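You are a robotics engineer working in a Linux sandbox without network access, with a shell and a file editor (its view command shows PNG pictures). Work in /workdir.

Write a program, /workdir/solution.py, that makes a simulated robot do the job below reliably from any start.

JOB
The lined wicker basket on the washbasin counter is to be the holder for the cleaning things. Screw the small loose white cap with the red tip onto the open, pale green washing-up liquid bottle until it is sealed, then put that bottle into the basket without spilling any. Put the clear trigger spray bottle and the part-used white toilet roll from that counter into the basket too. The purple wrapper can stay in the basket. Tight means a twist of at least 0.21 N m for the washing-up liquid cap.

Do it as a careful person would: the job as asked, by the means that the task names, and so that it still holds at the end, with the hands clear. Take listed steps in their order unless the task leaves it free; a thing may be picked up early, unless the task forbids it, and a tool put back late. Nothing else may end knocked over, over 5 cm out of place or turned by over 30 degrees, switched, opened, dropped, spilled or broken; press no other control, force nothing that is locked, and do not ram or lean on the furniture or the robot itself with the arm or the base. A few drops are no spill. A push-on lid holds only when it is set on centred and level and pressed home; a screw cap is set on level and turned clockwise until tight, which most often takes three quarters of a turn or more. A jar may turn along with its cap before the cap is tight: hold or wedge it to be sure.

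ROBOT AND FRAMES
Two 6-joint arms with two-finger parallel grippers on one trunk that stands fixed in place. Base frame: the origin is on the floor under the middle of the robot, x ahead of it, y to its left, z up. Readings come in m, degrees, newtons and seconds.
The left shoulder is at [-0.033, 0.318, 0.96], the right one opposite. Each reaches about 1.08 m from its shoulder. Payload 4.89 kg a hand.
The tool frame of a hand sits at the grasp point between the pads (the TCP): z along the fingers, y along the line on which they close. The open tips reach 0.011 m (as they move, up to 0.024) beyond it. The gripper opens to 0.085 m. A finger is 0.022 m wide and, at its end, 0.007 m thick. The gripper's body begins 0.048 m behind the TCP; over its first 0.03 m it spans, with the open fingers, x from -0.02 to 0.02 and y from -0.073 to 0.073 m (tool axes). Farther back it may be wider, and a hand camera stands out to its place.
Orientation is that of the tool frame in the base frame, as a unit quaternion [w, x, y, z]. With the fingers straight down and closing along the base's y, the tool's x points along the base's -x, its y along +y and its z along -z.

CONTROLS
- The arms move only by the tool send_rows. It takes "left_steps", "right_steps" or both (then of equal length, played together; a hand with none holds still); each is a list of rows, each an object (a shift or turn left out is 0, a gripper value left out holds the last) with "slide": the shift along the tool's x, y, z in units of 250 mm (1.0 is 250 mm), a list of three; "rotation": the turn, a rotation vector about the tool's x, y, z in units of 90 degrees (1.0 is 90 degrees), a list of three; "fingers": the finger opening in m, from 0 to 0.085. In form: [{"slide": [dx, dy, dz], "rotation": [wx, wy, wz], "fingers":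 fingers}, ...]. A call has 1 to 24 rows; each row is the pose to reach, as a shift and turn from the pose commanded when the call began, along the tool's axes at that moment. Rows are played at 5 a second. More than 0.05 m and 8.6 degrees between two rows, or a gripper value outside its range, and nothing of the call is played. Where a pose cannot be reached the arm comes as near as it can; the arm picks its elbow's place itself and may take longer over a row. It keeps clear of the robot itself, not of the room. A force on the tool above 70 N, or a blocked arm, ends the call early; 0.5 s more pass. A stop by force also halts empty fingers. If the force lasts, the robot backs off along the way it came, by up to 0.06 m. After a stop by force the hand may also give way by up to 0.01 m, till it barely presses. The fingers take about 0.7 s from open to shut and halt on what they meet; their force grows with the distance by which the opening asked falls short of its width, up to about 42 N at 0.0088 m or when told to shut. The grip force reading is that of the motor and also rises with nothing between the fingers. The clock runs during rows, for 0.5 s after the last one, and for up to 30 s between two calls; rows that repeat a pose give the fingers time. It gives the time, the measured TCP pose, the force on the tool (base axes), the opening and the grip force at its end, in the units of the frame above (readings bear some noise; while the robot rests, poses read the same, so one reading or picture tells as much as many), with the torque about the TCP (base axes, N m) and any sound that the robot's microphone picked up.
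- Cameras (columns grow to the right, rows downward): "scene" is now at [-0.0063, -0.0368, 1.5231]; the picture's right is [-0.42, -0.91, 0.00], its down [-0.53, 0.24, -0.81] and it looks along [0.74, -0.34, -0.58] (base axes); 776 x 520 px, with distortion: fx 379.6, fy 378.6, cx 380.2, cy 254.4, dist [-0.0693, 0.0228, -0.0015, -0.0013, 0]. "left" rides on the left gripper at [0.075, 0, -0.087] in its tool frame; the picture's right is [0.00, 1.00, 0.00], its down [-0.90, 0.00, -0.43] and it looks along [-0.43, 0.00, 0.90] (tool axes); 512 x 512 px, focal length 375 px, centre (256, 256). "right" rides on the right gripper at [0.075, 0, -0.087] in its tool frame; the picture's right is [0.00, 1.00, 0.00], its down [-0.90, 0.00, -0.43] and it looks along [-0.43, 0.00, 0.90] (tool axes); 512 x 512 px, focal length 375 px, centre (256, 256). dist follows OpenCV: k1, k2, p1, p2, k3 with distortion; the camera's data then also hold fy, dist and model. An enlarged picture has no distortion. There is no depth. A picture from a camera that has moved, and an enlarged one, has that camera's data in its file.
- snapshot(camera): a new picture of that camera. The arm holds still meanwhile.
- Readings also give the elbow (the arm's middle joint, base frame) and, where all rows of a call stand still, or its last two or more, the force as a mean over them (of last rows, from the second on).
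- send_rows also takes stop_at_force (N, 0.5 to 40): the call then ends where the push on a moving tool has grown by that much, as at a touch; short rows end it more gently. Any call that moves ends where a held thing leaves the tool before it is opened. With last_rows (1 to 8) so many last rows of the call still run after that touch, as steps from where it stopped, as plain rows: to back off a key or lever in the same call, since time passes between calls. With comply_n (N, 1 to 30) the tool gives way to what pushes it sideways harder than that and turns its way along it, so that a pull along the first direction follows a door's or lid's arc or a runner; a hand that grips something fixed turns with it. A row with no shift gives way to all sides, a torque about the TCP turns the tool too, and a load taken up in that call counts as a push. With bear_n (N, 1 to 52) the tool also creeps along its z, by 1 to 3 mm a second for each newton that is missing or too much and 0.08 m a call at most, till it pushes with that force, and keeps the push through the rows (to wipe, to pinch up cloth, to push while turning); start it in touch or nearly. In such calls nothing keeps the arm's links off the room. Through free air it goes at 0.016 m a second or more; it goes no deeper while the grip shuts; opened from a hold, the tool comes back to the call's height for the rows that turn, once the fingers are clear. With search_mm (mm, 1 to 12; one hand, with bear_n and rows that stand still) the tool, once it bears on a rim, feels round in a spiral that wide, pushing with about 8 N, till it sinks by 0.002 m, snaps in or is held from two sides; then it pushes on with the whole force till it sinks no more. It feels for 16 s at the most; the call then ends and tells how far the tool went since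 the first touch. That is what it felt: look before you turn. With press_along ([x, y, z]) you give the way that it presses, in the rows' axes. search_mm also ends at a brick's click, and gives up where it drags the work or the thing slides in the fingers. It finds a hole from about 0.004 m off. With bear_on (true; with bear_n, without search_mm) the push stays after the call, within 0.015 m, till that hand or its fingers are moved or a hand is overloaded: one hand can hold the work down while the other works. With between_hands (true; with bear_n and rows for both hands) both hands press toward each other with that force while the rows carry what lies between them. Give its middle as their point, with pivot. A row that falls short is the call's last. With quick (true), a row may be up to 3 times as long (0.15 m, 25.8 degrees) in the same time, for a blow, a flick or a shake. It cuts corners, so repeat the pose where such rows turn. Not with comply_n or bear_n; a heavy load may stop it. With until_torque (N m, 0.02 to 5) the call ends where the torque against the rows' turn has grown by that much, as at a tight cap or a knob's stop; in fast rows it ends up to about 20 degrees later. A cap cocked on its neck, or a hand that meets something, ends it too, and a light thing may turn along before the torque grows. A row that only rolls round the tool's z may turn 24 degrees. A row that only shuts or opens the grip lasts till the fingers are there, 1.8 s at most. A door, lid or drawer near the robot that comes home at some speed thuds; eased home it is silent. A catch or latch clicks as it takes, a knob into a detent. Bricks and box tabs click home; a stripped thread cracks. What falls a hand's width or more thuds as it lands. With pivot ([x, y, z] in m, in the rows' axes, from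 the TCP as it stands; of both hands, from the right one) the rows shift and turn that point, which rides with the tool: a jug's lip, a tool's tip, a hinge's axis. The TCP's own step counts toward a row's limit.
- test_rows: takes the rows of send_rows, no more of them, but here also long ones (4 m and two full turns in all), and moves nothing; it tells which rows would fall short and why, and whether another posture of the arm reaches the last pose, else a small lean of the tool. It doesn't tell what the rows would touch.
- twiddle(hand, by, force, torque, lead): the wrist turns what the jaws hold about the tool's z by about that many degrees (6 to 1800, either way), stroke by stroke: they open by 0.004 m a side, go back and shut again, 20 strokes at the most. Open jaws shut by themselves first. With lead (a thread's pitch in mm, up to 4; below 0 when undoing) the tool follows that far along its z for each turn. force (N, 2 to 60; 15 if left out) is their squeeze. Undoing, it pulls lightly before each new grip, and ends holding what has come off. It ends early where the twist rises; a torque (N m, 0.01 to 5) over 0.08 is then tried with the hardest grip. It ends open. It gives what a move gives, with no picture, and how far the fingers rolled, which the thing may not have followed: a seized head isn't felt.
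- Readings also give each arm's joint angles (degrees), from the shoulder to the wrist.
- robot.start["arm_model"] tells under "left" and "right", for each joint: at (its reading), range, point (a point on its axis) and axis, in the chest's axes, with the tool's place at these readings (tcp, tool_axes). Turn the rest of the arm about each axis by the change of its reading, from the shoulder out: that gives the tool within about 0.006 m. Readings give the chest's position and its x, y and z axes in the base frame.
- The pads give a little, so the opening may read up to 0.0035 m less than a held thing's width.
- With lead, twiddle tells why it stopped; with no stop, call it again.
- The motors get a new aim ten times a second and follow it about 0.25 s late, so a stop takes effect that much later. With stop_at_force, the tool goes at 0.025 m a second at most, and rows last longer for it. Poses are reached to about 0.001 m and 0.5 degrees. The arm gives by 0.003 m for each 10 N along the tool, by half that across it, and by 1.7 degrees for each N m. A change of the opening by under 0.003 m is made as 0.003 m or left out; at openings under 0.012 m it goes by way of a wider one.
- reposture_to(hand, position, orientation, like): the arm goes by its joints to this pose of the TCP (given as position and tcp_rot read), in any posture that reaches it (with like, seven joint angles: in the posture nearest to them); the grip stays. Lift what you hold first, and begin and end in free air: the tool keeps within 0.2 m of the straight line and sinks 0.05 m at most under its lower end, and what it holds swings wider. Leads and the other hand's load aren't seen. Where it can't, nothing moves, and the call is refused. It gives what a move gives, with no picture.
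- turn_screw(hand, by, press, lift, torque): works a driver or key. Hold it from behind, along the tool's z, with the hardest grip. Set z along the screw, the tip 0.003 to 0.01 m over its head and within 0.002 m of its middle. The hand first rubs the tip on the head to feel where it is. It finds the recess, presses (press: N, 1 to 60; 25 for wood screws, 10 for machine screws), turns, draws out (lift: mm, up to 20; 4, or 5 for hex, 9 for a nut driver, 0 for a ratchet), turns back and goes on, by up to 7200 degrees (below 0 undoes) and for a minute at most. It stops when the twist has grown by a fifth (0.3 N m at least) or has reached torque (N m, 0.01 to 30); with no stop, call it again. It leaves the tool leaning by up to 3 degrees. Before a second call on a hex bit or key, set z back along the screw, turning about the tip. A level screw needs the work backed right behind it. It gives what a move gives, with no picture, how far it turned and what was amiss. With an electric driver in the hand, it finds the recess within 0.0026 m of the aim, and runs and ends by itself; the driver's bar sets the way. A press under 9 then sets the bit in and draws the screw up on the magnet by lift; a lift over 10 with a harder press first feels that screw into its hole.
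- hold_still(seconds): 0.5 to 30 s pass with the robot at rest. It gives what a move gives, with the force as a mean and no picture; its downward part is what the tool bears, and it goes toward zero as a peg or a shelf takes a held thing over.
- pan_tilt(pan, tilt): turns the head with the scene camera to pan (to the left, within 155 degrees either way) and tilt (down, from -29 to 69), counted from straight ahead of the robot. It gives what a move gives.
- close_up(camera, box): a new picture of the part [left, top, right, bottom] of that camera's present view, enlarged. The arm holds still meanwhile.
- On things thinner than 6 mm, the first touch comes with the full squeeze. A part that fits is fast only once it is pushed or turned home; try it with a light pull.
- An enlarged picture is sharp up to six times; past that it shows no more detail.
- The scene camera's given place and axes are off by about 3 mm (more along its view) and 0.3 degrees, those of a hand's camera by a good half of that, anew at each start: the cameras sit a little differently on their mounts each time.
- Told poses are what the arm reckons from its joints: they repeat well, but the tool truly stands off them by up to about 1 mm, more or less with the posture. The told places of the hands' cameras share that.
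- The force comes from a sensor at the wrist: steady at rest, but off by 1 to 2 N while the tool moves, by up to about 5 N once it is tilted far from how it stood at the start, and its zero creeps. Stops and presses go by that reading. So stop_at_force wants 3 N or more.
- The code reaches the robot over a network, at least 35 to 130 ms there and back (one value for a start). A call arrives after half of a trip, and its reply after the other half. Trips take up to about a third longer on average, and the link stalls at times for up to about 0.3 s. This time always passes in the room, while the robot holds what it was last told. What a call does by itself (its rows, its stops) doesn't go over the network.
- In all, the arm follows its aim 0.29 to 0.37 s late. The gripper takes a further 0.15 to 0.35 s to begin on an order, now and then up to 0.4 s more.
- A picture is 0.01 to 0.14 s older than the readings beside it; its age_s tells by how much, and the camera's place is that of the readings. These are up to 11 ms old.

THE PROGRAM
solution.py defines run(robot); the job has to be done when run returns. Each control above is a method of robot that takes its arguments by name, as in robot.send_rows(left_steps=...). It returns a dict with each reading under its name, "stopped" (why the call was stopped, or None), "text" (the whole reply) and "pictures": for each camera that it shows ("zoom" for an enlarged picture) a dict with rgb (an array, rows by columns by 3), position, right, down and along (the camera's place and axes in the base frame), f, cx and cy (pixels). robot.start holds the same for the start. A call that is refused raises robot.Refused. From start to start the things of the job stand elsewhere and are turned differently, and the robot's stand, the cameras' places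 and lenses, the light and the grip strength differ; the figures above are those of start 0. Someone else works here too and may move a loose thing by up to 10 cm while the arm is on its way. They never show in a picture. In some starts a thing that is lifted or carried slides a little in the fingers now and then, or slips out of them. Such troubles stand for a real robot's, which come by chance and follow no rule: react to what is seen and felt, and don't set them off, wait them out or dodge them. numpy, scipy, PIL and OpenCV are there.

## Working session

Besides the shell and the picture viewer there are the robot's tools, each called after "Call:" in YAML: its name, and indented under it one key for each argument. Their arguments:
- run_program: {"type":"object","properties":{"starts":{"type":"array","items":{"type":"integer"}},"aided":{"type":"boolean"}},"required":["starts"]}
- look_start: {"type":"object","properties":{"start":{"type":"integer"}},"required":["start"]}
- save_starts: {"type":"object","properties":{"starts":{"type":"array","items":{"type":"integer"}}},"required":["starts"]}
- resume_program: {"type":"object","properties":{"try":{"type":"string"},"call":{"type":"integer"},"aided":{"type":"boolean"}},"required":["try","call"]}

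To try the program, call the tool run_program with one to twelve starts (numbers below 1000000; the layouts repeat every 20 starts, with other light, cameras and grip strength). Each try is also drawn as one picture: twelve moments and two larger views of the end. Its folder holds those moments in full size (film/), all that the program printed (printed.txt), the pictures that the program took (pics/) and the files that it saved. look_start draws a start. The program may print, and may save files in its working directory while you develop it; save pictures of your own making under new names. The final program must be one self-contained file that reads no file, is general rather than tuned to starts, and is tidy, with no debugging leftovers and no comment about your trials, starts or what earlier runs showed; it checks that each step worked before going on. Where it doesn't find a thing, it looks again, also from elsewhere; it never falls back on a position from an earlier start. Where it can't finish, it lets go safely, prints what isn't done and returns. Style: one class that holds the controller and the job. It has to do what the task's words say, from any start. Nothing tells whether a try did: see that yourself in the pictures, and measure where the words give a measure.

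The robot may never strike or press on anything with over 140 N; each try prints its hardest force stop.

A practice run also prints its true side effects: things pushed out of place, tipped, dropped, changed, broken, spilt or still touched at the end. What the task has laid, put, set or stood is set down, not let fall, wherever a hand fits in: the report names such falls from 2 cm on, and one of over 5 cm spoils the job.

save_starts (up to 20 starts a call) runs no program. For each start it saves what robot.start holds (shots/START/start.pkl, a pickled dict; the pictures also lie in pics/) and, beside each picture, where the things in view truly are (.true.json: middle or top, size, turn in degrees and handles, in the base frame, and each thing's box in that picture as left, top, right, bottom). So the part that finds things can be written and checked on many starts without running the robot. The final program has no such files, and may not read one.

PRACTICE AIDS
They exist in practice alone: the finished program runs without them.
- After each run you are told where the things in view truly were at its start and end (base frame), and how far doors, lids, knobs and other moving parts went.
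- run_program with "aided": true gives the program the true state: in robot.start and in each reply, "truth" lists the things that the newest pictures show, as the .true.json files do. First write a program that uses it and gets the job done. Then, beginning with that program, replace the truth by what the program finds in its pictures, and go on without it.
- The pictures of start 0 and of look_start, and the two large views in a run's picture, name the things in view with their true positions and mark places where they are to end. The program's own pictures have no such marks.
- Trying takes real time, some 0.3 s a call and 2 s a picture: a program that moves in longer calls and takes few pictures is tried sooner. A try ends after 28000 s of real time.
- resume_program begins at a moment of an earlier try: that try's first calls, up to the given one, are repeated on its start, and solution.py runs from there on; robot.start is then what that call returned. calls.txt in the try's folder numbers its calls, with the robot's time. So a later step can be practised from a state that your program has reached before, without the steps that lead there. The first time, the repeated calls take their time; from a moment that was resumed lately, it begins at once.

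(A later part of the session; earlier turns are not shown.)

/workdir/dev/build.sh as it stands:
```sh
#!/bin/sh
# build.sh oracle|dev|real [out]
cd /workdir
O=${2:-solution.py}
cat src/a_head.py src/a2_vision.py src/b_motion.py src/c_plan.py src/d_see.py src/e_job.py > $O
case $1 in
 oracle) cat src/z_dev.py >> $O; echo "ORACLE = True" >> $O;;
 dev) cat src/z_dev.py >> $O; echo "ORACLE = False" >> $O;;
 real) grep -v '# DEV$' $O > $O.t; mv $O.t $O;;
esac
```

```bash
cd /workdir && ls && ls src dev tmp | head -120 && wc -l src/*
```

```text
dev
pics
runs
shots
solution.py
src
start0
tmp
dev:
base.py
build.sh
data.py
evalfind.py
evalsets.py
fake.py
layouts.py
logs.py
mk.py
mont.py
sets.py
util.py

src:
a2_vision.py
a_head.py
b_motion.py
c_plan.py
d_aided.py
d_see.py
e_job.py
z_dev.py

tmp:
a.png
a.txt
b.png
b.txt
cal.py
cmp.py
dbg.py
exp_screw.py
f1.txt
f2.txt
g.py
h.png
h.py
m.py
m_r0.png
m_r12.png
m_r18.png
m_r6.png
m_s0.png
m_s12.png
m_s16.png
m_s4.png
m_s8.png
old.py
rb.py
real.py
real_v1.py
rollopt.py
s1.png
slides.py
sol.py
sol_aided.py
src_ctx2
src_ctx3
src_ctx4
src_ctx5
strip.py
t1.txt
t2.txt
tune.py
v.png
v.py
v1.py
var.sh
  168 src/a2_vision.py
  234 src/a_head.py
   83 src/b_motion.py
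  206 src/c_plan.py
   22 src/d_aided.py
   82 src/d_see.py
  291 src/e_job.py
  112 src/z_dev.py
 1198 total
```

```bash
cd /workdir && dev/build.sh real && diff solution.py tmp/real_v1.py && echo same; cat src/a_head* src/b_motion*
```

```text
same
"""Seals the washing-up liquid bottle and stows it, the spray bottle and the toilet roll in the basket.

The right hand does the work and its camera does the seeing; the left hand holds the bottle for the last twist.
A pose of a hand is (x, y, z, heading, lean): the fingers lean from straight down toward the heading.
The place of an upright thing is (x, y, z of its foot, yaw).  Lengths are in metres and angles in degrees.
"""
import functools
import itertools

import cv2
import numpy as np
from scipy.sparse.csgraph import shortest_path
from scipy.spatial import cKDTree
from scipy.spatial.transform import Rotation

# The built-in furniture, as boxes (x from, x to, y from, y to, z from, z to).
COUNTER = 0.848
FURNITURE = np.array([
    (0.572, 1.2, -1.2, 0.0, 0.0, 0.828),        # cabinet; finger tips may come down to its top
    (0.897, 1.2, -1.2, 0.6, 0.0, 2.5),          # back wall
    (0.560, 1.2, -0.078, 0.6, 0.0, 2.5),        # left wall and door frame
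    (0.250, 1.2, -1.2, -0.80, 0.0, 2.5),        # right wall and pull cord
    (0.730, 1.2, -1.2, -0.508, 0.0, 0.912),     # basin
    (0.680, 1.2, -1.2, -0.520, 0.0, 0.912),
    (0.640, 1.2, -1.2, -0.545, 0.0, 0.912),
    (0.585, 1.2, -1.2, -0.590, 0.0, 0.912),
    (0.710, 1.2, -1.2, -0.640, 0.0, 1.30),      # taps
    (0.697, 1.2, -1.2, 0.0, 1.587, 2.5),        # wall rack and its brackets
    (0.800, 1.2, -1.2, 0.0, 1.560, 2.5),
    (0.100, 0.42, -0.03, 0.6, 1.0, 1.7),        # the parked left hand
])

# Each thing is a list of parts; a part is a squareness (2 is an ellipse) and a stack of
# rings (height, centre along x, half length, half width), in the thing's own axes.
SHAPES = {
    "cap": [
        (2, [(0, 0, .0126, .0126), (.0155, 0, .0126, .0126), (.024, 0, .0065, .0065), (.031, 0, .0065, .0065)]),
        (2, [(.032, 0, .0095, .0095), (.035, 0, .0095, .0095), (.039, 0, .0035, .0035), (.039, 0, 0, 0)]),
    ],
    "bottle": [
        (2, [(0, 0, .034, .0215), (.08, 0, .035, .0225), (.152, 0, .029, .019), (.167, 0, .023, .016),
             (.179, 0, .0097, .0097), (.1925, 0, .0097, .0097)]),
    ],
    "spray": [
        (2.4, [(0, .007, .04, .023), (.018, .008, .044, .0275), (.097, .008, .045, .027), (.127, .013, .038, .024),
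               (.148, .016, .028, .02), (.167, .012, .02, .016), (.198, .004, .014, .014)]),
        (2, [(.199, .004, .0155, .016), (.209, .004, .016, .016), (.239, .001, .025, .011)]),
        (2.6, [(.239, -.005, .034, .01), (.242, -.004, .042, .0145), (.25, -.005, .041, .0145),
               (.259, -.012, .03, .011), (.262, -.021, .012, .007), (.262, -.021, 0, 0)]),
        (4, [(.241, -.047, .005, .008), (.255, -.047, .005, .008), (.258, -.046, .003, .003),
             (.264, -.034, .007, .003)]),
        (2, [(.204, -.046, .002, .004), (.22, -.036, .005, .006), (.236, -.031, .007, .005)]),
    ],
    "roll": [
        (2, [(0, 0, .034, .034), (.097, 0, .034, .034), (.097, 0, .0215, .0215)]),
    ],
    "basket": [
        (8, [(0, 0, .105, .081), (.161, 0, .118, .094), (.162, 0, .119, .098), (.195, 0, .122, .097),
             (.203, 0, .112, .093), (.191, 0, .103, .079), (.011, 0, .093, .071)]),
    ],
}
NECK_TOP = 0.1925       # of the open bottle, above its foot
CAP_SET = 0.182         # foot of the cap when it is set on the neck
CAP_HOME = 0.1795       # and when it is screwed home
BASKET_FLOOR = 0.011
OVER_RIM = 0.225        # lift from the basket's floor that clears its rim
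SHAPES["capped bottle"] = SHAPES["bottle"] + [
    (squareness, [(z + CAP_HOME, x, a, b) for z, x, a, b in rings]) for squareness, rings in SHAPES["cap"]]

# Where each shape is held: the point between the pads (along its x, to the hand's left, height)
# and how far the finger tips go past it.  The roll is taken by its wall, the open bottle by its neck.
HOLDS = {
    "cap": (0, 0, .009, .007),
    "bottle": (0, 0, .1875, .005),
    "capped bottle": (0, 0, CAP_HOME + .009, .007),
    "spray": (.004, 0, .238, .012),
    "roll": (0, -.0275, .085, .009),
}
# Its width there, the opening for getting round it and the opening asked for in the grip.
WIDTH = {"cap": .025, "bottle": .0194, "capped bottle": .025, "spray": .029, "roll": .014}
OPEN = {"cap": .045, "bottle": .036, "capped bottle": .04, "spray": .05, "roll": .034}
SHUT = {"cap": 0, "bottle": .008, "capped bottle": 0, "spray": 0, "roll": .007}

# Where each thing goes in the basket (along it, across it, height) and how it may be turned there.
# The bottles stand side by side at the far end, which leaves the near end open for the hand with the roll.
BERTHS = {
    "bottle": ((.047, .038, .011), (0, 180, -10, 10, 170, 190)),
    "spray": ((.04, -.034, .011), (180, 8)),
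    "roll": ((-.053, .027, .011), (0,)),
}

STOWAGE = ("bottle", "spray", "roll")

ARM_BASE = np.array([0.06, -0.42, 0.96])
CAMERA = np.array([0.075, 0.0, -0.087])     # in the tool frame
CAMERA_TILT = 25.46                         # between its view and the fingers
UP = np.array([0.0, 0.0, 1.0, 0.0, 0.0])

PARKED = np.array([0.3, 0.07, 1.15, 0, 0])  # pose of the left hand while it waits
MEETING = np.array([0.59, -0.36, 1.15, -45])    # place where the left hand holds the bottle for the last twist
DETOURS = list(itertools.product((0.52, 0.63, 0.74), (-0.5, -0.39, -0.28)))

AMPLE, SNUG, TIGHT = 0.025, 0.01, 0.002     # room that is plenty, wanted on the way, needed at a grasp
STAND_OFF = 0.05                            # from here the hand comes straight onto a thing
LIFT = 0.02                                 # first lift of a thing, to feel that it comes along
SKIM = 0.01                                 # height at which a thing is slid over the counter
SLIP = 0.012                                # how far a thing may have shifted in the fingers
REGRIP = 0.034                              # opening between two strokes on the cap
RELEASE = 0.038                             # opening for leaving a thing
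BOTTLE_WEIGHT = 2.1                         # N
TWIST = 0.32                                # N m; the cap is tight from 0.21 on


def wrap(angle, period=360):
    return (angle + period / 2) % period - period / 2


def spin(yaw):
    c, s = np.cos(np.radians(yaw)), np.sin(np.radians(yaw))
    return np.array([[c, -s, 0], [s, c, 0], [0, 0, 1]])


def tool_axes(poses):
    """The rotation matrices of one pose or of many."""
    heading, lean = np.radians(poses[..., 3]), np.radians(poses[..., 4])
    y = np.stack([-np.sin(heading), np.cos(heading), 0 * heading], -1)
    z = np.stack([np.sin(lean) * np.cos(heading), np.sin(lean) * np.sin(heading), -np.cos(lean)], -1)
    return np.stack([np.cross(y, z), y, z], -1)


def backed(poses, distance):
    """Poses drawn back along the fingers."""
    poses = np.array(poses, float)
    poses[..., :3] -= distance * tool_axes(poses)[..., 2]
    return poses


def between(start, end, step, turn):
    """Poses from start to end, both included, at most step metres and turn degrees apart."""
    change = end - start
    count = max(np.linalg.norm(change[:3]) / step, np.linalg.norm(change[3:]) / turn, 1)
    return np.linspace(start, end, int(np.ceil(count)) + 1)


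def outline(part, around):
    """The rings of a part as points, indexed by ring, then by the way round it."""
    squareness, rings = part
    angle = np.linspace(0, 2 * np.pi, around, endpoint=False)
    c, s = np.cos(angle), np.sin(angle)
    scale = (np.abs(c) ** squareness + np.abs(s) ** squareness) ** (-1 / squareness)
    return np.array([np.stack([x + a * c * scale, b * s * scale, z + 0 * c], -1) for z, x, a, b in rings])


@functools.lru_cache(None)
def skin(shape, spacing):
    """Points all over the surface of a shape."""
    points = []
    for part in SHAPES[shape]:
        rings = outline(part, max(8, int(7 * max(ring[2] for ring in part[1]) / spacing)))
        for low, high in zip(rings, rings[1:]):
            count = int(np.linalg.norm(high - low, axis=1).max() / spacing) + 1
            points.append(np.linspace(low, high, count, endpoint=False).reshape(-1, 3))
        points.append(rings[-1])
    return np.vstack(points)


def finger_reach(opening):
    """How far the finger tips stand out past the TCP."""
    return np.sqrt(0.0572 ** 2 - (0.0371 - (0.085 - opening) / 2) ** 2) - 0.0325


def hold_pose(shape, place, heading, lean):
    """The pose in which the hand holds a shape that stands at a place."""
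    along, aside, height, past = HOLDS[shape]
    point = place[:3] + spin(place[3]) @ (along, 0, height) + spin(heading) @ (0, aside, 0)
    return backed(np.r_[point, heading, lean], finger_reach(WIDTH[shape]) - past)


def carried(place, grasp, places):
    """The poses that bring a thing, taken in its place at a grasp, to other places."""
    offset = (grasp[:3] - place[:3]) @ spin(place[3])
    return np.array([np.r_[new[:3] + spin(new[3]) @ offset, wrap(grasp[3] + new[3] - place[3]), grasp[4]]
                     for new in places])


def merit(poses, room):
    """Room counts until there is enough of it; then the plainer pose is the better."""
    return room.clip(None, 0.015) - 3e-5 * np.abs(poses[:, 4]) - 1e-5 * np.abs(poses[:, 3])


def hand_balls(opening):
    """The gripper and its camera as balls (x, y, z, radius) in the tool frame."""
    tip, half = finger_reach(opening), opening / 2
    swing = np.radians(46 * (0.085 - opening) / 0.085 - 7)
    knuckle = (half + .0257, tip - .051)
    joint = (.0306 + .0317 * np.cos(swing), .0317 * np.sin(swing) - .0836)
    links = [((half + .0035, tip - .0035), (half + .0035, tip - .034), .0035, (-.0075, 0, .0075)),
             ((half + .008, tip - .03), knuckle, .007, (-.0065, .0065)),
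             (knuckle, joint, .007, (-.0065, .0065)),
             (joint, (.0306, -.0836), .008, (-.0065, .0065)),
             ((half + .008, tip - .048), (.0127, -.0775), .007, (-.013, .013))]
    balls = [(x, side * y, z, radius) for start, end, radius, rows in links
             for y, z in np.linspace(start, end, 5) for x in rows for side in (-1, 1)]
    balls += [(.025 * np.cos(a), .025 * np.sin(a), -.094, .013) for a in np.arange(8) * np.pi / 4]
    balls += [(0, 0, -.068, .02)] + [(0, 0, z, .04) for z in np.linspace(-.125, -.25, 6)]
    balls += [(-.042, y, z, .013) for y in (-.004, .004) for z in (-.086, -.113)]
    balls += [(.082 + x, y, z - .096, .009) for x in (-.009, .009) for y in (-.007, .007) for z in (-.013, .013)]
    balls += [(x, 0, -.115, .01) for x in (.045, .06)]
    return np.array(balls)


def arm_balls(poses):
    """The wrist and forearm as balls for each pose, and whether the arm can take that pose."""
    axes = tool_axes(poses)
    along = axes[:, :, 2]
    wrist = poses[:, :3] - 0.242 * along - ARM_BASE
    pan = np.arctan2(wrist[:, 1], wrist[:, 0]) - np.arcsin(0.134 / np.hypot(*wrist[:, :2].T).clip(0.14))
    out = np.stack([np.cos(pan), np.sin(pan), 0 * pan], -1)
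    side = np.cross((0, 0, 1), out)
    link = np.cross(along, side)
    link /= np.linalg.norm(link, axis=1, keepdims=True)
    knee = wrist - 0.1 * link
    radial, height = (knee * out).sum(1), knee[:, 2]
    span = np.hypot(radial, height)
    rise = np.arctan2(height, radial) + np.arccos(((span ** 2 + 0.425 ** 2 - 0.392 ** 2) / (0.85 * span)).clip(-1, 1))
    elbow = 0.425 * (np.cos(rise)[:, None] * out + np.outer(np.sin(rise), (0, 0, 1))) + 0.007 * side
    fore = knee - 0.127 * side
    centres = np.concatenate([[wrist - 0.02 * along], np.linspace(wrist, knee, 4), np.linspace(knee, fore, 4)[1:],
                              np.linspace(fore, elbow, 10)]).swapaxes(0, 1) + ARM_BASE
    radii = np.r_[np.full(8, 0.046), np.full(10, 0.054)]
    able = (span < 0.806) & (span > 0.25) & (np.abs(poses[:, 3]) < 180) & (-(link * axes[:, :, 0]).sum(1) > -0.97)
    return centres, radii, able


class CleaningThings:
    """The controller of the hands and the job that they do."""

    def __init__(self, robot):
        self.robot = robot
        self.state = robot.start
        self.places = {}
        self.doubted = []           # places at which a close view did not show the thing
        self.capped = False         # the cap sits on the neck,
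        self.run_down = False       # is screwed down as far as the bottle stands still for it,
        self.sealed = False         # and is tight
        self.held = None            # the name of a thing and the pose at which it was taken
        self.trail = []             # the poses through which that thing has been carried
        self.openings = {"left": 0.085, "right": 0.085}

    # ------------------------------------------------------------------ motion

    def call(self, control, **arguments):
        self.state = getattr(self.robot, control)(**arguments)
        return self.state

    def tool(self, hand="right"):
        w, x, y, z = self.state[hand + "_tcp_rot"]
        return np.array(self.state[hand + "_position"]), Rotation.from_quat((x, y, z, w)).as_matrix()

    def pose(self, hand="right"):
        position, axes = self.tool(hand)
        heading = np.degrees(np.arctan2(-axes[0, 1], axes[1, 1]))
        return np.r_[position, heading, np.degrees(np.arctan2(axes[:, 2] @ spin(heading)[:, 0], -axes[2, 2]))]

    def play(self, poses, hand="right", **options):
        """Sends the hand through poses; tells why it was stopped, if it was."""
        for first in range(0, len(poses), 24):
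            position, axes = self.tool(hand)
            rows = [{"slide": ((pose[:3] - position) @ axes / 0.25).tolist(),
                     "rotation": (Rotation.from_matrix(axes.T @ tool_axes(pose)).as_rotvec(degrees=True) / 90).tolist()}
                    for pose in poses[first:first + 24]]
            if self.call("send_rows", **{hand + "_steps": rows}, **options)["stopped"]:
                return self.state["stopped"]
        return None

    def move(self, goal, step=0.025, hand="right"):
        """Goes straight to a pose, easing in and out."""
        start = self.pose(hand)
        share = np.linspace(0, 1, len(between(start, goal, step, 5)) + 1)[1:, None]
        stopped = self.play(start + (goal - start) * share ** 2 * (3 - 2 * share), hand)
        if stopped or np.linalg.norm(self.pose(hand)[:3] - goal[:3]) > 0.006:
            raise RuntimeError(f"the hand was held up on its way ({stopped})")

    def feel(self, goal, force, step=0.005, hand="right"):
        """Creeps straight toward a pose; tells whether something stopped the hand."""
        return bool(self.play(between(self.pose(hand), goal, step, 2)[1:], hand, stop_at_force=force))

    def grip(self, opening, hand="right"):
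        """Sets the fingers; tells whether they have stopped on something."""
        self.openings[hand] = opening
        self.call("send_rows", **{hand + "_steps": [{"fingers": opening}]})
        return self.gripping(hand)

    def gripping(self, hand="right"):
        return self.state[hand + "_grip_width"] > max(self.openings[hand] + 0.0015, 0.006)

    def opening(self):
        return np.clip(self.state["right_grip_width"], 0, 0.085)

    def balls(self):
        """The hand as it is now, with what it holds."""
        return np.vstack([hand_balls(self.opening())] + ([self.load(*self.held)] if self.held else []))

    def travel(self, goal):
        """Goes to a pose round all that is known to be in the way."""
        start, balls, obstacles = self.pose(), self.balls(), self.obstacles(*(self.held or ())[:1])
        way = self.route(start, goal, balls, obstacles)
        if way is None:
            vias = [np.r_[x, y, z, end[3:]] for end in (start, goal) for x, y in (end[:2], *DETOURS)
                    for z in (end[2] + 0.03, 1.2, 1.28, 1.34)]
            way = self.route(start, goal, balls, obstacles, vias, TIGHT)
        if way is None:
            raise RuntimeError("there is no clear way for the hand")
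        for start, corner in zip(way, way[1:]):
            self.trail.append(start)
            self.move(corner, 0.018 if self.held else 0.028)
```

```bash
cd /workdir && cat src/c_plan.py src/d_see.py
```

```text
    # ------------------------------------------------------------------ planning

    def shape(self, name):
        return "capped bottle" if name == "bottle" and self.capped else name

    def surface(self, name, place, spacing=0.012, above=0.0):
        """Points on a thing that stands at a place, from some height on."""
        points = skin(self.shape(name), spacing)
        return points[points[:, 2] >= above] @ spin(place[3]).T + place[:3]

    def obstacles(self, *without):
        points = [self.surface(name, place, 0.004) for name, place in self.places.items() if name not in without]
        return cKDTree(np.vstack([np.zeros(3)] + points))

    def load(self, name, grasp):
        """A thing taken at a grasp, as balls in the tool frame, less the foot that it may stand on."""
        points = self.surface(name, self.places[name], above=0.008)
        return np.column_stack([(points - grasp[:3]) @ tool_axes(grasp), np.zeros(len(points))])

    @staticmethod
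    def room_at(points, radii, obstacles):
        """The free room round balls, counted up to AMPLE."""
        flat, radii = points.reshape(-1, 3), np.broadcast_to(radii, points.shape[:-1]).ravel()
        room = np.full(len(flat), np.inf)
        for box in FURNITURE:
            out = np.maximum(box[0::2] - flat, flat - box[1::2])
            room = np.minimum(room, np.linalg.norm(out.clip(0), axis=1) + out.max(1).clip(None, 0))
        for group, radius in ((radii <= 0.02, 0.02), (radii > 0.02, 0.055)):
            near = obstacles.query(flat[group], distance_upper_bound=radius + AMPLE)[0]
            room[group] = np.minimum(room[group], near)
        return (room - radii).clip(None, AMPLE).reshape(points.shape[:-1])

    def clearance(self, poses, balls, obstacles):
        """The least room round the arm and the balls on the tool, per pose; -1 where out of reach."""
        poses = np.atleast_2d(poses)
        centres, radii, able = arm_balls(poses)
        room = np.full(len(poses), -1.0)
        if able.any():
            carried = balls[:, :3] @ tool_axes(poses[able]).swapaxes(1, 2) + poses[able, None, :3]
            room[able] = self.room_at(np.concatenate([carried, centres[able]], 1),
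                                      np.r_[balls[:, 3], radii], obstacles).min(1)
        return room

    def route(self, start, goal, balls, obstacles, vias=None, wanted=SNUG):
        """Corner poses of a short, roomy way from start to goal, or None."""
        if vias is None:
            vias = [backed(end, back) + rise * UP for end in (start, goal)
                    for rise, back in ((0.06, 0), (0.14, 0), (OVER_RIM, 0), (0.28, 0), (0, 0.08))]
            vias += [np.r_[0.5, -0.38, height, end[3:]] for end in (start, goal) for height in (1.2, 1.36)]
        nodes = np.array([start, goal] + list(vias))
        room = self.clearance(nodes, balls, obstacles)
        least = min(room[0], room[1], wanted) - 0.0015
        nodes = nodes[room >= least]
        unchecked = set(itertools.combinations(range(len(nodes)), 2))
        cost = np.zeros((len(nodes), len(nodes)))
        for i, j in unchecked:
            cost[i, j] = 0.02 + np.linalg.norm((nodes[i] - nodes[j]) * (1, 1, 1, 0.002, 0.002))
        while True:
            lengths, before = shortest_path(cost, directed=False, indices=1, return_predecessors=True)
            if np.isinf(lengths[0]):
                return None
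            way = [0]
            while way[-1] != 1:
                way.append(before[way[-1]])
            fresh = unchecked & {(min(pair), max(pair)) for pair in zip(way, way[1:])}
            if not fresh:
                return nodes[way]
            unchecked -= fresh
            for i, j in fresh:
                room = self.clearance(between(nodes[i], nodes[j], 0.008, 4), balls, obstacles)
                crowding = ((1 - room / AMPLE) ** 2).sum()
                cost[i, j] = cost[i, j] + 0.1 * crowding if room.min() >= least else 0

    def above(self, grasp, balls, obstacles):
        """The pose straight over a grasp that lifts a thing clear of its neighbours, or the highest with room."""
        poses = between(grasp + LIFT * UP, grasp + OVER_RIM * UP, 0.01, 5)
        room = self.clearance(poses, balls, obstacles)
        return poses[np.argmax(np.r_[room[1:], -1] < min(room[0], SNUG) - 0.001)]

    def grasp_room(self, name, poses, obstacles):
        """The least room round the hand as it comes onto a thing and shuts, per pose."""
        width, opening = WIDTH[self.shape(name)], OPEN[self.shape(name)]
        room = self.clearance(poses, hand_balls(opening), obstacles)
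        for back, gap in ((0, width), (STAND_OFF / 2, opening), (STAND_OFF, opening)):
            good = room > 0
            room[good] = np.minimum(room[good], self.clearance(backed(poses[good], back), hand_balls(gap), obstacles))
        return room

    def grasps(self, name, leans):
        """Poses in which a thing can be taken where it stands and the room that each has, best first."""
        place = self.places[name]
        headings = wrap(place[3] + np.array([0, 180])) if name == "spray" else np.arange(-160, 161, 10)
        poses = np.array([hold_pose(self.shape(name), place, heading, lean) for heading in headings for lean in leans])
        room = self.grasp_room(name, poses, self.obstacles(name))
        order = [i for i in np.argsort(-merit(poses, room)) if room[i] > TIGHT]
        return poses[order], room[order]

    def cap_grasp(self):
        poses, room = self.grasps("cap", (0,))
        return poses[0] if len(poses) and room[0] > 0.004 else None

    def screwing_arc(self, least=0.006):
        """The first and last heading of a stroke on the cap that has the least room or more, or None."""
        headings = np.arange(160, -161, -10)
        seat = self.places["bottle"] + (0, 0, CAP_HOME - 0.003, 0)
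        poses = np.array([hold_pose("cap", seat, heading, 0) for heading in headings])
        balls, obstacles = hand_balls(REGRIP), self.obstacles("bottle", "cap")
        room = np.minimum(self.clearance(poses, balls, obstacles), self.clearance(poses + 0.03 * UP, balls, obstacles))
        arcs = [(min(room[i:i + n + 1].min(), 0.012) + 6e-4 * n - 2e-6 * abs(headings[i] + headings[i + n]),
                 headings[i], headings[i + n])
                for n in range(5, 10) for i in range(len(headings) - n) if room[i:i + n + 1].min() >= least]
        return max(arcs)[1:] if arcs else None

    def free_spots(self, name):
        """Places on the counter where a thing would stand clear of the others, nearest first."""
        here, obstacles = self.places[name], self.obstacles(name)
        spots = [np.array([x, y, COUNTER, here[3]]) for x in np.arange(0.615, 0.87, 0.015)
                 for y in np.arange(-0.51, -0.1, 0.015)]
        for spot in sorted(spots, key=lambda spot: np.linalg.norm(spot[:2] - here[:2])):
            if not self.in_basket(spot[:3]) and self.room_at(self.surface(name, spot), 0, obstacles).min() > 0.012:
                yield spot

    def slide_plan(self, name, grasps, spot, least):
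        """A grasp and a way to slide a thing just above the counter to a spot, or None."""
        obstacles, (poses, room) = self.obstacles(name), grasps
        shift = np.r_[spot[:2] - self.places[name][:2], 0, 0, 0]
        room = np.minimum(room, self.grasp_room(name, poses + shift, obstacles))
        for i in [i for i in np.argsort(-merit(poses, room)) if room[i] >= least][:3]:
            start = poses[i] + SKIM * UP
            vias = [start + share * shift + (dx, dy, 0, 0, 0) for share in (0.2, 0.8)
                    for dx in (-0.025, 0, 0.025) for dy in (-0.025, 0, 0.025)]
            balls = np.vstack([hand_balls(WIDTH[self.shape(name)]), self.load(name, poses[i])])
            way = self.route(start, start + shift, balls, obstacles, vias)
            if way is not None:
                return name, poses[i], way
        return None

    def rearrangement(self, name, ready, least):
        """A plan to slide a thing to where ready() holds, or None."""
        here = self.places[name]
        poses, room = self.grasps(name, (0, 10, 20, 30, 45))
        grasps, tries = (poses[room >= least], room[room >= least]), 0
        for spot in self.free_spots(name) if len(grasps[0]) else ():
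            self.places[name] = spot
            helps = ready()
            self.places[name] = here
            if helps:
                plan, tries = self.slide_plan(name, grasps, spot, least), tries + 1
                if plan or tries == 8:
                    return plan
        return None

    def berths(self, name):
        """Places in the basket for a thing, each with the room round it."""
        basket, obstacles = self.places["basket"], self.obstacles(name)
        middle, yaws = BERTHS[name]
        offsets = sorted(itertools.product((0, -.004, .004), (0, -.004, .004), (0,)), key=np.linalg.norm)
        places, rooms = [], []
        for yaw in basket[3] + np.array(yaws):
            centre = basket[:3] - spin(yaw) @ (SHAPES[name][0][1][0][1], 0, 0)
            spots = [np.r_[centre + spin(basket[3]) @ np.add(middle, offset), yaw] for offset in offsets]
            room = np.array([self.room_at(self.surface(name, spot, above=0.012), 0, obstacles).min() for spot in spots])
            if name == "roll":
                places += [spot + (0, 0, 0, turn) for spot in spots for turn in range(0, 360, 4)]
                rooms += list(np.repeat(room, 90))
            else:
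                best = np.argmax(room.clip(None, 0.007))
                places.append(spots[best])
                rooms.append(room[best])
        return np.array(places), np.array(rooms)

    def delivery(self, name, grasp, berths, obstacles):
        """The best pose for setting a thing that was taken at a grasp into a berth, and its room."""
        places, room = berths
        poses = carried(self.places[name], grasp, places)
        room = np.where(arm_balls(poses + (OVER_RIM + 0.015) * UP)[2], room + 0.006, -1)
        balls = hand_balls(RELEASE)
        for rise in (0, 0.025, 0.05, OVER_RIM):
            good = room > 0
            room[good] = np.minimum(room[good], self.clearance(poses[good] + rise * UP, balls, obstacles))
        best = np.argmax(room - 1e-5 * np.abs(poses[:, 3]))
        return poses[best], room[best]

    def last_stroke(self, grasp):
        """The poses in which the cap is twisted at the meeting place, if the bottle is taken at a grasp."""
        place = self.places["bottle"]
        yaw = MEETING[3] + 180 * (abs(wrap(grasp[3] - place[3] + MEETING[3] - 45)) > 90)
        return carried(place, grasp, [np.r_[MEETING[:3], yaw - turn] for turn in range(0, 46, 3)])

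    def stow_grasp(self, name):
        """The grasp that leaves most room on the counter and in the basket, with a way between, or None."""
        poses, room = self.grasps(name, (-5, 0, 5, 10) if name == "roll" else (0, 10, 20, 30, 40, 50))
        berths, obstacles = self.berths(name), self.obstacles(name)
        best, choice, tried = 0, None, set()
        for pose, worth in zip(poses, merit(poses, room)):
            if worth > best and (name != "roll" or pose[4] not in tried) and arm_balls(pose[None] + 0.24 * UP)[2]:
                tried.add(pose[4])
                goal, there = self.delivery(name, pose, berths, obstacles)
                if there > best + 0.0005:
                    balls = np.vstack([hand_balls(WIDTH[self.shape(name)]), self.load(name, pose)])
                    meeting = [] if self.sealed else [self.last_stroke(pose)[0]]
                    stops = [self.above(pose, balls, obstacles)] + meeting + [goal + OVER_RIM * UP]
                    if all(self.route(*leg, balls, obstacles) is not None for leg in zip(stops, stops[1:])):
                        best, choice = min(worth, there), pose
        return choice


    # ------------------------------------------------------------------ seeing

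    def look(self):
        """A view from the right hand, less what the hand hides."""
        view = make_view(self.robot.snapshot(camera="right")["pictures"]["right"])
        (position, axes), balls = self.tool(), hand_balls(self.opening())
        return screened(view, np.column_stack([balls[:, :3] @ axes.T + position, balls[:, 3].clip(0.006) + 0.002]))

    def behind(self, views, names):
        """The views less what some things hide."""
        for name in names:
            points = self.surface(name, self.places[name], 0.005, CLEAR_UP_TO.get(name, 0))
            balls = np.column_stack([points, np.full(len(points), 0.005)])
            views = [screened(view, balls, "red" in MARKS[self.shape(name)]) for view in views]
        return views

    def in_basket(self, points):
        basket = self.places["basket"]
        return (np.abs((points - basket[:3]) @ spin(basket[3]))[..., :2] < (0.1, 0.08)).all(-1)

    def stowed(self, name):
        return name in STOWAGE and {name, "basket"} <= set(self.places) and self.in_basket(self.places[name][:3])

    def make_out(self, views):
        """Finds the things in the views, on the counter or in the basket; tells which are missing."""
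        spots, missing = SPOTS.copy(), []
        for name in ("basket", "roll", "bottle", "spray", "cap"):
            if name == "bottle" and self.capped and not self.run_down:
                self.capped = find(views, "capped bottle", spots)[0] > LEAST_MATCH["capped bottle"]
            if name == "cap" and self.capped:
                break
            match, place = find(views, self.shape(name), spots)
            self.note(name, match, place)  # DEV
            if match < LEAST_MATCH[self.shape(name)]:
                missing.append(name)
                continue
            self.places[name] = place
            views = self.behind(views, [name])
            if name == "basket":
                place[3] = wrap(place[3], 180)
                spots[self.in_basket(spots), 2] += BASKET_FLOOR
        return missing

    def survey(self):
        """Looks at the counter from several sides, and from more if something is missing."""
        views = []
        for poses in VIEWPOINTS:
            for pose in poses:
                self.travel(np.array(pose, float))
                views.append(self.look())
            missing = self.make_out(views)
            if not missing:
                break
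        if not all(map(self.stowed, missing)):
            raise RuntimeError(f"the {' and the '.join(missing)} cannot be seen")

    def confirm(self, name):
        """Checks from close by that a thing still stands where it was seen; tells by how much that was off.
        A poor close view yields to two surveys that agree."""
        before = self.places[name]
        views = self.behind([self.look()], set(self.places) - {name, *(self.held or ())[:1]})
        match, place = best_fit(views, self.shape(name), [before], 0.008, 33)
        self.note(name, match, place)  # DEV
        if match > LEAST_MATCH[self.shape(name)]:
            self.places[name] = (before + place) / 2
        elif not any(np.linalg.norm(before[:3] - doubted) < 0.005 for doubted in self.doubted):
            self.doubted.append(before[:3].copy())
            raise RuntimeError(f"the {name} is no longer where it was")
        return np.r_[self.places[name][:3] - before[:3], 0, 0]

    def hanging(self):
        """The place of the held thing, if it has not slid in the fingers."""
        (name, grasp), pose = self.held, self.pose()
        place, turn = self.places[name], pose[3] - grasp[3]
        return np.r_[pose[:3] + spin(turn) @ (place[:3] - grasp[:3]), place[3] + turn]

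    def sag(self):
        """How much lower the held thing is seen than it should hang."""
        place = self.hanging()
        guesses = [place - (0, 0, drop, 0) for drop in np.arange(-0.01, 0.04, 0.002)]
        return place[2] - best_fit([self.look()], self.shape(self.held[0]), guesses, 0, 1)[1][2]
```

```bash
cd /workdir && cat src/e_job.py; cat dev/build.sh
```

```text
    # ------------------------------------------------------------------ handling

    def take(self, name, grasp):
        """Takes hold of a thing where it stands."""
        shape = self.shape(name)
        self.grip(OPEN[shape])
        self.travel(backed(grasp, STAND_OFF))
        grasp = grasp + self.confirm(name)
        self.move(backed(grasp, STAND_OFF - 0.005))
        if self.feel(grasp, 5):
            self.move(backed(grasp, STAND_OFF))
            raise RuntimeError(f"the fingers met something on their way onto the {name}")
        if not (self.grip(SHUT[shape]) and -0.01 < self.opening() - WIDTH[shape] < 0.005):
            self.grip(OPEN[shape])
            self.move(backed(grasp, STAND_OFF))
            raise RuntimeError(f"the fingers missed the {name}")
        self.held, self.trail = (name, self.pose()), []
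        print("  took", name, self.state["time"], self.state["right_grip_width"], self.state["right_grasp_force"], self.state["right_ft_force"])  # DEV

    def lift(self):
        """Raises what the hand has just taken straight up, gently at first, and sees that it keeps its seat."""
        (name, grasp), seat = self.held, self.sag()
        top = self.above(grasp, self.balls(), self.obstacles(name))
        for goal, step, allowed in ((grasp + LIFT * UP, 0.008, SLIP), (top, 0.018, 1.5 * SLIP)):
            self.move(goal, step)
            self.check_held()
            if self.sag() - seat > allowed:
                raise RuntimeError(f"the {name} has slid down in the fingers")

    def check_held(self):
        if not self.gripping():
            raise RuntimeError(f"the {self.held[0]} has slipped out of the fingers")

    def let_go(self, away):
        """Notes where the held thing stands, opens the fingers and goes away; pinches there to feel that it stayed."""
        name, pose = self.held[0], self.pose()
        self.places[name][[0, 1, 3]] = self.hanging()[[0, 1, 3]]
        self.held = None
        for wider in (0, 0.006, 0.012):
            self.grip(RELEASE + wider)
            self.move(away, 0.008)
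            if not self.grip(0):
                break
            print("NOTE came along", name, self.state["right_grip_width"])  # DEV
            self.feel(pose, 3)
        self.grip(RELEASE)

    def set_down(self):
        """Lowers what the hand holds until it stands, and leaves it there."""
        if self.gripping():
            self.feel(self.pose() + (self.held[1][2] - SLIP - self.pose()[2]) * UP, 3, 0.002)
        self.let_go(backed(self.pose(), STAND_OFF + SLIP))

    def put_back(self):
        """Carries what the hand holds back the way it came."""
        while self.trail and self.gripping():
            self.move(self.trail.pop(), 0.018)
        self.set_down()

    def slide(self, name, grasp, way):
        """Moves a thing just above the counter along a way."""
        self.take(name, grasp)
        for corner in way + (self.held[1] - grasp):
            self.move(corner, 0.008)
            self.check_held()
        self.set_down()

    def make_room(self, name, ready):
        """Slides a thing to where ready() holds; or else first one that is in the way of that."""
        def plans(least):
            yield self.rearrangement(name, ready, least)
            for other in ("spray", "roll", "bottle"):
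                if other != name and not self.stowed(other):
                    place = self.places.pop(other)
                    in_the_way = opens_up(least + 0.002)
                    self.places[other] = place
                    if in_the_way:
                        yield self.rearrangement(other, lambda: spares_cap() and opens_up(least + 0.002), least)

        def opens_up(least):
            return ready() or self.rearrangement(name, ready, least)

        def spares_cap():
            return self.capped or name == "cap" or self.cap_grasp() is not None

        plan = next(filter(None, itertools.chain(plans(0.006), plans(0.0025))), None)
        if plan is None:
            raise RuntimeError(f"the hand has no room at the {name}")
        self.slide(*plan)

    # ------------------------------------------------------------------ the job

    def tap(self, aim):
        """Lowers the cap until it lands and raises it a little.  Tells how low it got and what then hung on it,
        in units that make each grow by one when the cap gets past the rim and the thread catches."""
        self.play([aim + (self.pose()[2] - aim[2]) * UP])
        if not self.feel(aim - (NECK_TOP - CAP_SET + SLIP) * UP, 3, 0.002):
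            self.move(aim + 0.04 * UP)
            raise RuntimeError("the cap met nothing where the neck should be")
        self.check_held()
        landing = self.pose()
        self.play([landing + 0.005 * UP])
        force = self.call("hold_still", seconds=1)["right_ft_force"][2]
        print("   tap", (1000 * (landing - aim)[:3]).round(1), force)  # DEV
        return -np.array([landing[2] / (NECK_TOP - CAP_SET), force / BOTTLE_WEIGHT])

    def seat_cap(self, over):
        """Feels the rim of the neck with the cap, then taps in a spiral until the thread catches.
        A tap that is unlike those on the rim, but not clearly so, is repeated."""
        rim = [self.tap(over + 0.0075 * np.r_[spin(over[3])[:, 0], 0, 0]) for _ in range(3)]
        for n in range(100):
            aim = over + 0.00075 * np.sqrt(n) * np.r_[spin(137.5 * n)[:, 0], 0, 0]
            usual = np.median(rim[-3:], 0)
            for _ in range(4):
                rim.append(self.tap(aim))
                depth, weight = rim[-1] - usual
                if weight > 0.5 and depth + weight > 1.1:
                    print("  taps", n, len(rim), (rim[-1] - usual).round(2), "spread", np.ptp(rim[:-1], axis=0).round(2))  # DEV
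                    return
                if depth + weight < 0.55:
                    break
            else:
                print("  taps unclear", n, (rim[-4:] - usual).round(2).tolist())  # DEV
                if np.mean(rim[-4:] - usual, 0)[1] > 0.7:
                    return
        self.move(self.pose() + 0.04 * UP)
        raise RuntimeError("the cap did not go onto the neck")

    def set_cap_on(self, heading):
        """Takes the cap from the counter and sets it on the neck; the fingers stay shut on it."""
        self.take("cap", self.cap_grasp())
        self.lift()
        over = np.r_[self.places["bottle"][:2], self.held[1][2] + NECK_TOP, heading, 0]
        self.travel(over + 0.055 * UP)
        self.check_held()
        over += self.confirm("bottle")
        self.move(over + SLIP * UP)
        self.seat_cap(over)
        self.feel(self.pose() - SLIP * UP, 3, 0.002)
        self.places["bottle"][:2] = self.pose()[:2]
        del self.places["cap"]
        self.capped, self.held = True, None

    def bear(self, press, turns=(0, 0, 0), **options):
        """Presses on the cap and turns it clockwise through the given angles; tells what stopped that."""
        pose = self.pose()
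        return self.play([np.r_[pose[:3], pose[3] - turn, 0] for turn in turns], bear_n=press, **options)

    def screw_down(self, first, last):
        """Turns the cap in strokes between two headings until it begins to bite or the bottle to walk.
        The press on the cap keeps the bottle from turning along."""
        start = self.places["bottle"].copy()
        for turned in range(0, 480, first - last):
            self.grip(REGRIP)
            foot = max(CAP_SET - 0.003 * turned / 360, CAP_HOME)
            self.move(hold_pose("cap", self.places["bottle"] + (0, 0, foot, 0), first, 0))
            on_cap = self.grip(0) and abs(self.opening() - WIDTH["cap"]) < 0.004
            if not on_cap:
                break
            self.bear(16)
            bites = self.bear(16, np.arange(5, first - last + 1, 5), until_torque=0.09)
            print("  stroke", round(turned + first - self.pose()[3]), self.pose().round(4), bool(bites), self.state["right_grasp_force"])  # DEV
            self.bear(1, (0,) * 5)
            self.places["bottle"][:2] = self.pose()[:2]
            if bites or np.linalg.norm(self.places["bottle"] - start) > 0.006:
                break
        self.grip(OPEN["capped bottle"])
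        self.move(backed(self.pose(), STAND_OFF))
        if not on_cap:
            raise RuntimeError("the cap is not between the fingers")
        self.run_down = True

    def screw_on(self):
        """Sets the cap on and runs it down, or first makes the room that this needs."""
        if not self.capped and self.cap_grasp() is None:
            return self.make_room("cap", lambda: self.cap_grasp() is not None)
        arc = self.screwing_arc()
        print("  arc", arc)  # DEV
        if arc is None:
            return self.make_room("bottle", lambda: self.screwing_arc(0.01))
        if not self.capped:
            self.set_cap_on(arc[0])
        else:
            self.grip(REGRIP)
            self.travel(hold_pose("cap", self.places["bottle"] + (0, 0, CAP_SET + STAND_OFF, 0), arc[0], 0))
            self.confirm("bottle")
        self.screw_down(*arc)

    def twists(self):
        """What each wrist feels about the upright through the meeting place."""
        return np.array([self.state[hand + "_moment"][2] + np.cross(self.tool(hand)[0] - MEETING[:3],
                         self.state[hand + "_ft_force"])[2] for hand in ("right", "left")])

    def twist_stroke(self, stroke, zero):
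        """Turns the cap by small steps and takes it anew at the first; tells whether it got tight."""
        for pose in stroke[1:]:
            self.play([pose] * 2)
            twist = (self.twists() - zero) * (1, -1)
            print("   twist", twist.round(3), self.pose()[3].round(1), self.state["right_ft_force"], self.state["left_grip_width"])  # DEV
            tight = self.gripping() and twist.mean() > TWIST and twist.min() > 0.75 * TWIST
            if tight:
                break
        self.grip(REGRIP)
        self.move(stroke[0])
        self.grip(0)
        print("  regrip", self.state["right_grip_width"], self.state["left_grip_width"], self.state["right_ft_force"], self.state["left_ft_force"])  # DEV
        return tight

    def tighten(self):
        """Gives the body of the bottle to the left hand and twists the cap tight with the right."""
        stroke, body = self.last_stroke(self.held[1]), np.r_[MEETING + (0, 0, 0.075, 0), 90]
        self.travel(stroke[0])
        self.check_held()
        self.move(backed(body, 0.1), hand="left")
        if self.feel(backed(body, 0.004), 5, hand="left"):
            raise RuntimeError("the left hand met something on its way round the bottle")
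        zero = np.mean([self.call("hold_still", seconds=0.5) and self.twists() for _ in range(3)], 0)
        print("  zero", zero, self.state["right_ft_force"], self.state["left_ft_force"], self.pose(), self.pose("left"))  # DEV
        if not self.grip(0.041, "left"):
            self.run_down = False
            raise RuntimeError("the bottle has not come along with its cap")
        print("  left", self.state["left_grip_width"], self.state["left_grasp_force"], self.twists() - zero, self.state["right_ft_force"], self.state["left_ft_force"])  # DEV
        self.sealed = any(self.twist_stroke(stroke, zero) for _ in range(10))
        self.park()
        if not self.sealed:
            raise RuntimeError("the cap does not get tight")

    def park(self):
        """Takes the left hand off the bottle, if it is there, and out of the way."""
        if self.pose("left")[4] > 80:
            self.grip(0.085, "left")
            self.move(backed(self.pose("left"), 0.1), hand="left")
        if np.linalg.norm(self.pose("left")[:3] - PARKED[:3]) > 0.01:
            self.move(PARKED, hand="left")

    def stow(self, name):
        """Takes a thing and sets it down in its berth; the bottle gets its last twist on the way."""
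        grasp = self.stow_grasp(name)
        print("  grasp", name, grasp)  # DEV
        if grasp is None:
            return self.make_room(
                name, lambda: len(self.grasps(name, (10, 30))[0]) and self.stow_grasp(name) is not None)
        self.take(name, grasp)
        self.lift()
        print("  lifted", (self.pose() - self.held[1])[2].round(3), self.state["right_grip_width"], self.state["right_grasp_force"], self.state["right_ft_force"])  # DEV
        if not self.sealed:
            self.tighten()
        goal, room = self.delivery(name, self.held[1], self.berths(name), self.obstacles(name))
        print("  goal", round(room, 4), goal)  # DEV
        if room < -0.002:
            raise RuntimeError(f"the hand has no room in the basket for the {name}")
        self.travel(goal + OVER_RIM * UP)
        self.check_held()
        self.feel(goal - SLIP * UP, 5)
        print("  down", self.pose() - goal, self.state["right_ft_force"], self.state["right_grip_width"])  # DEV
        if self.gripping() and self.pose()[2] > goal[2] + 3.5 * SLIP:
            self.move(goal + OVER_RIM * UP, 0.012)
            raise RuntimeError(f"the {name} was held up on its way into the basket")
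        self.let_go(self.pose() + (STAND_OFF + SLIP) * UP)

    def undone(self):
        steps = [] if self.sealed else ["the cap is not screwed tight"]
        return steps + [f"the {name} is not in the basket" for name in STOWAGE if not self.stowed(name)]

    def run(self):
        """Looks, does the next step that is due, and looks again; after a trouble it first frees the hand."""
        troubles = 0
        for round_ in range(40):
            try:
                self.park()
                if self.held:
                    self.put_back()
                if troubles > 8 or round_ > 24:
                    break
                self.survey()
                if not self.undone():
                    break
                if not self.run_down:
                    self.screw_on()
                else:
                    self.stow(next(name for name in STOWAGE if not (self.sealed and self.stowed(name))))
            except (RuntimeError, self.robot.Refused) as trouble:
                print("Trouble:", trouble)
                print("Trouble at", self.state["time"], self.pose().round(3))  # DEV
                troubles += 1
        print("Not done: " + "; ".join(self.undone()) if self.undone() else "Done.")


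def run(robot):
    CleaningThings(robot).run()
#!/bin/sh
# build.sh oracle|dev|real [out]
cd /workdir
O=${2:-solution.py}
cat src/a_head.py src/a2_vision.py src/b_motion.py src/c_plan.py src/d_see.py src/e_job.py > $O
case $1 in
 oracle) cat src/z_dev.py >> $O; echo "ORACLE = True" >> $O;;
 dev) cat src/z_dev.py >> $O; echo "ORACLE = False" >> $O;;
 real) grep -v '# DEV$' $O > $O.t; mv $O.t $O;;
esac
```

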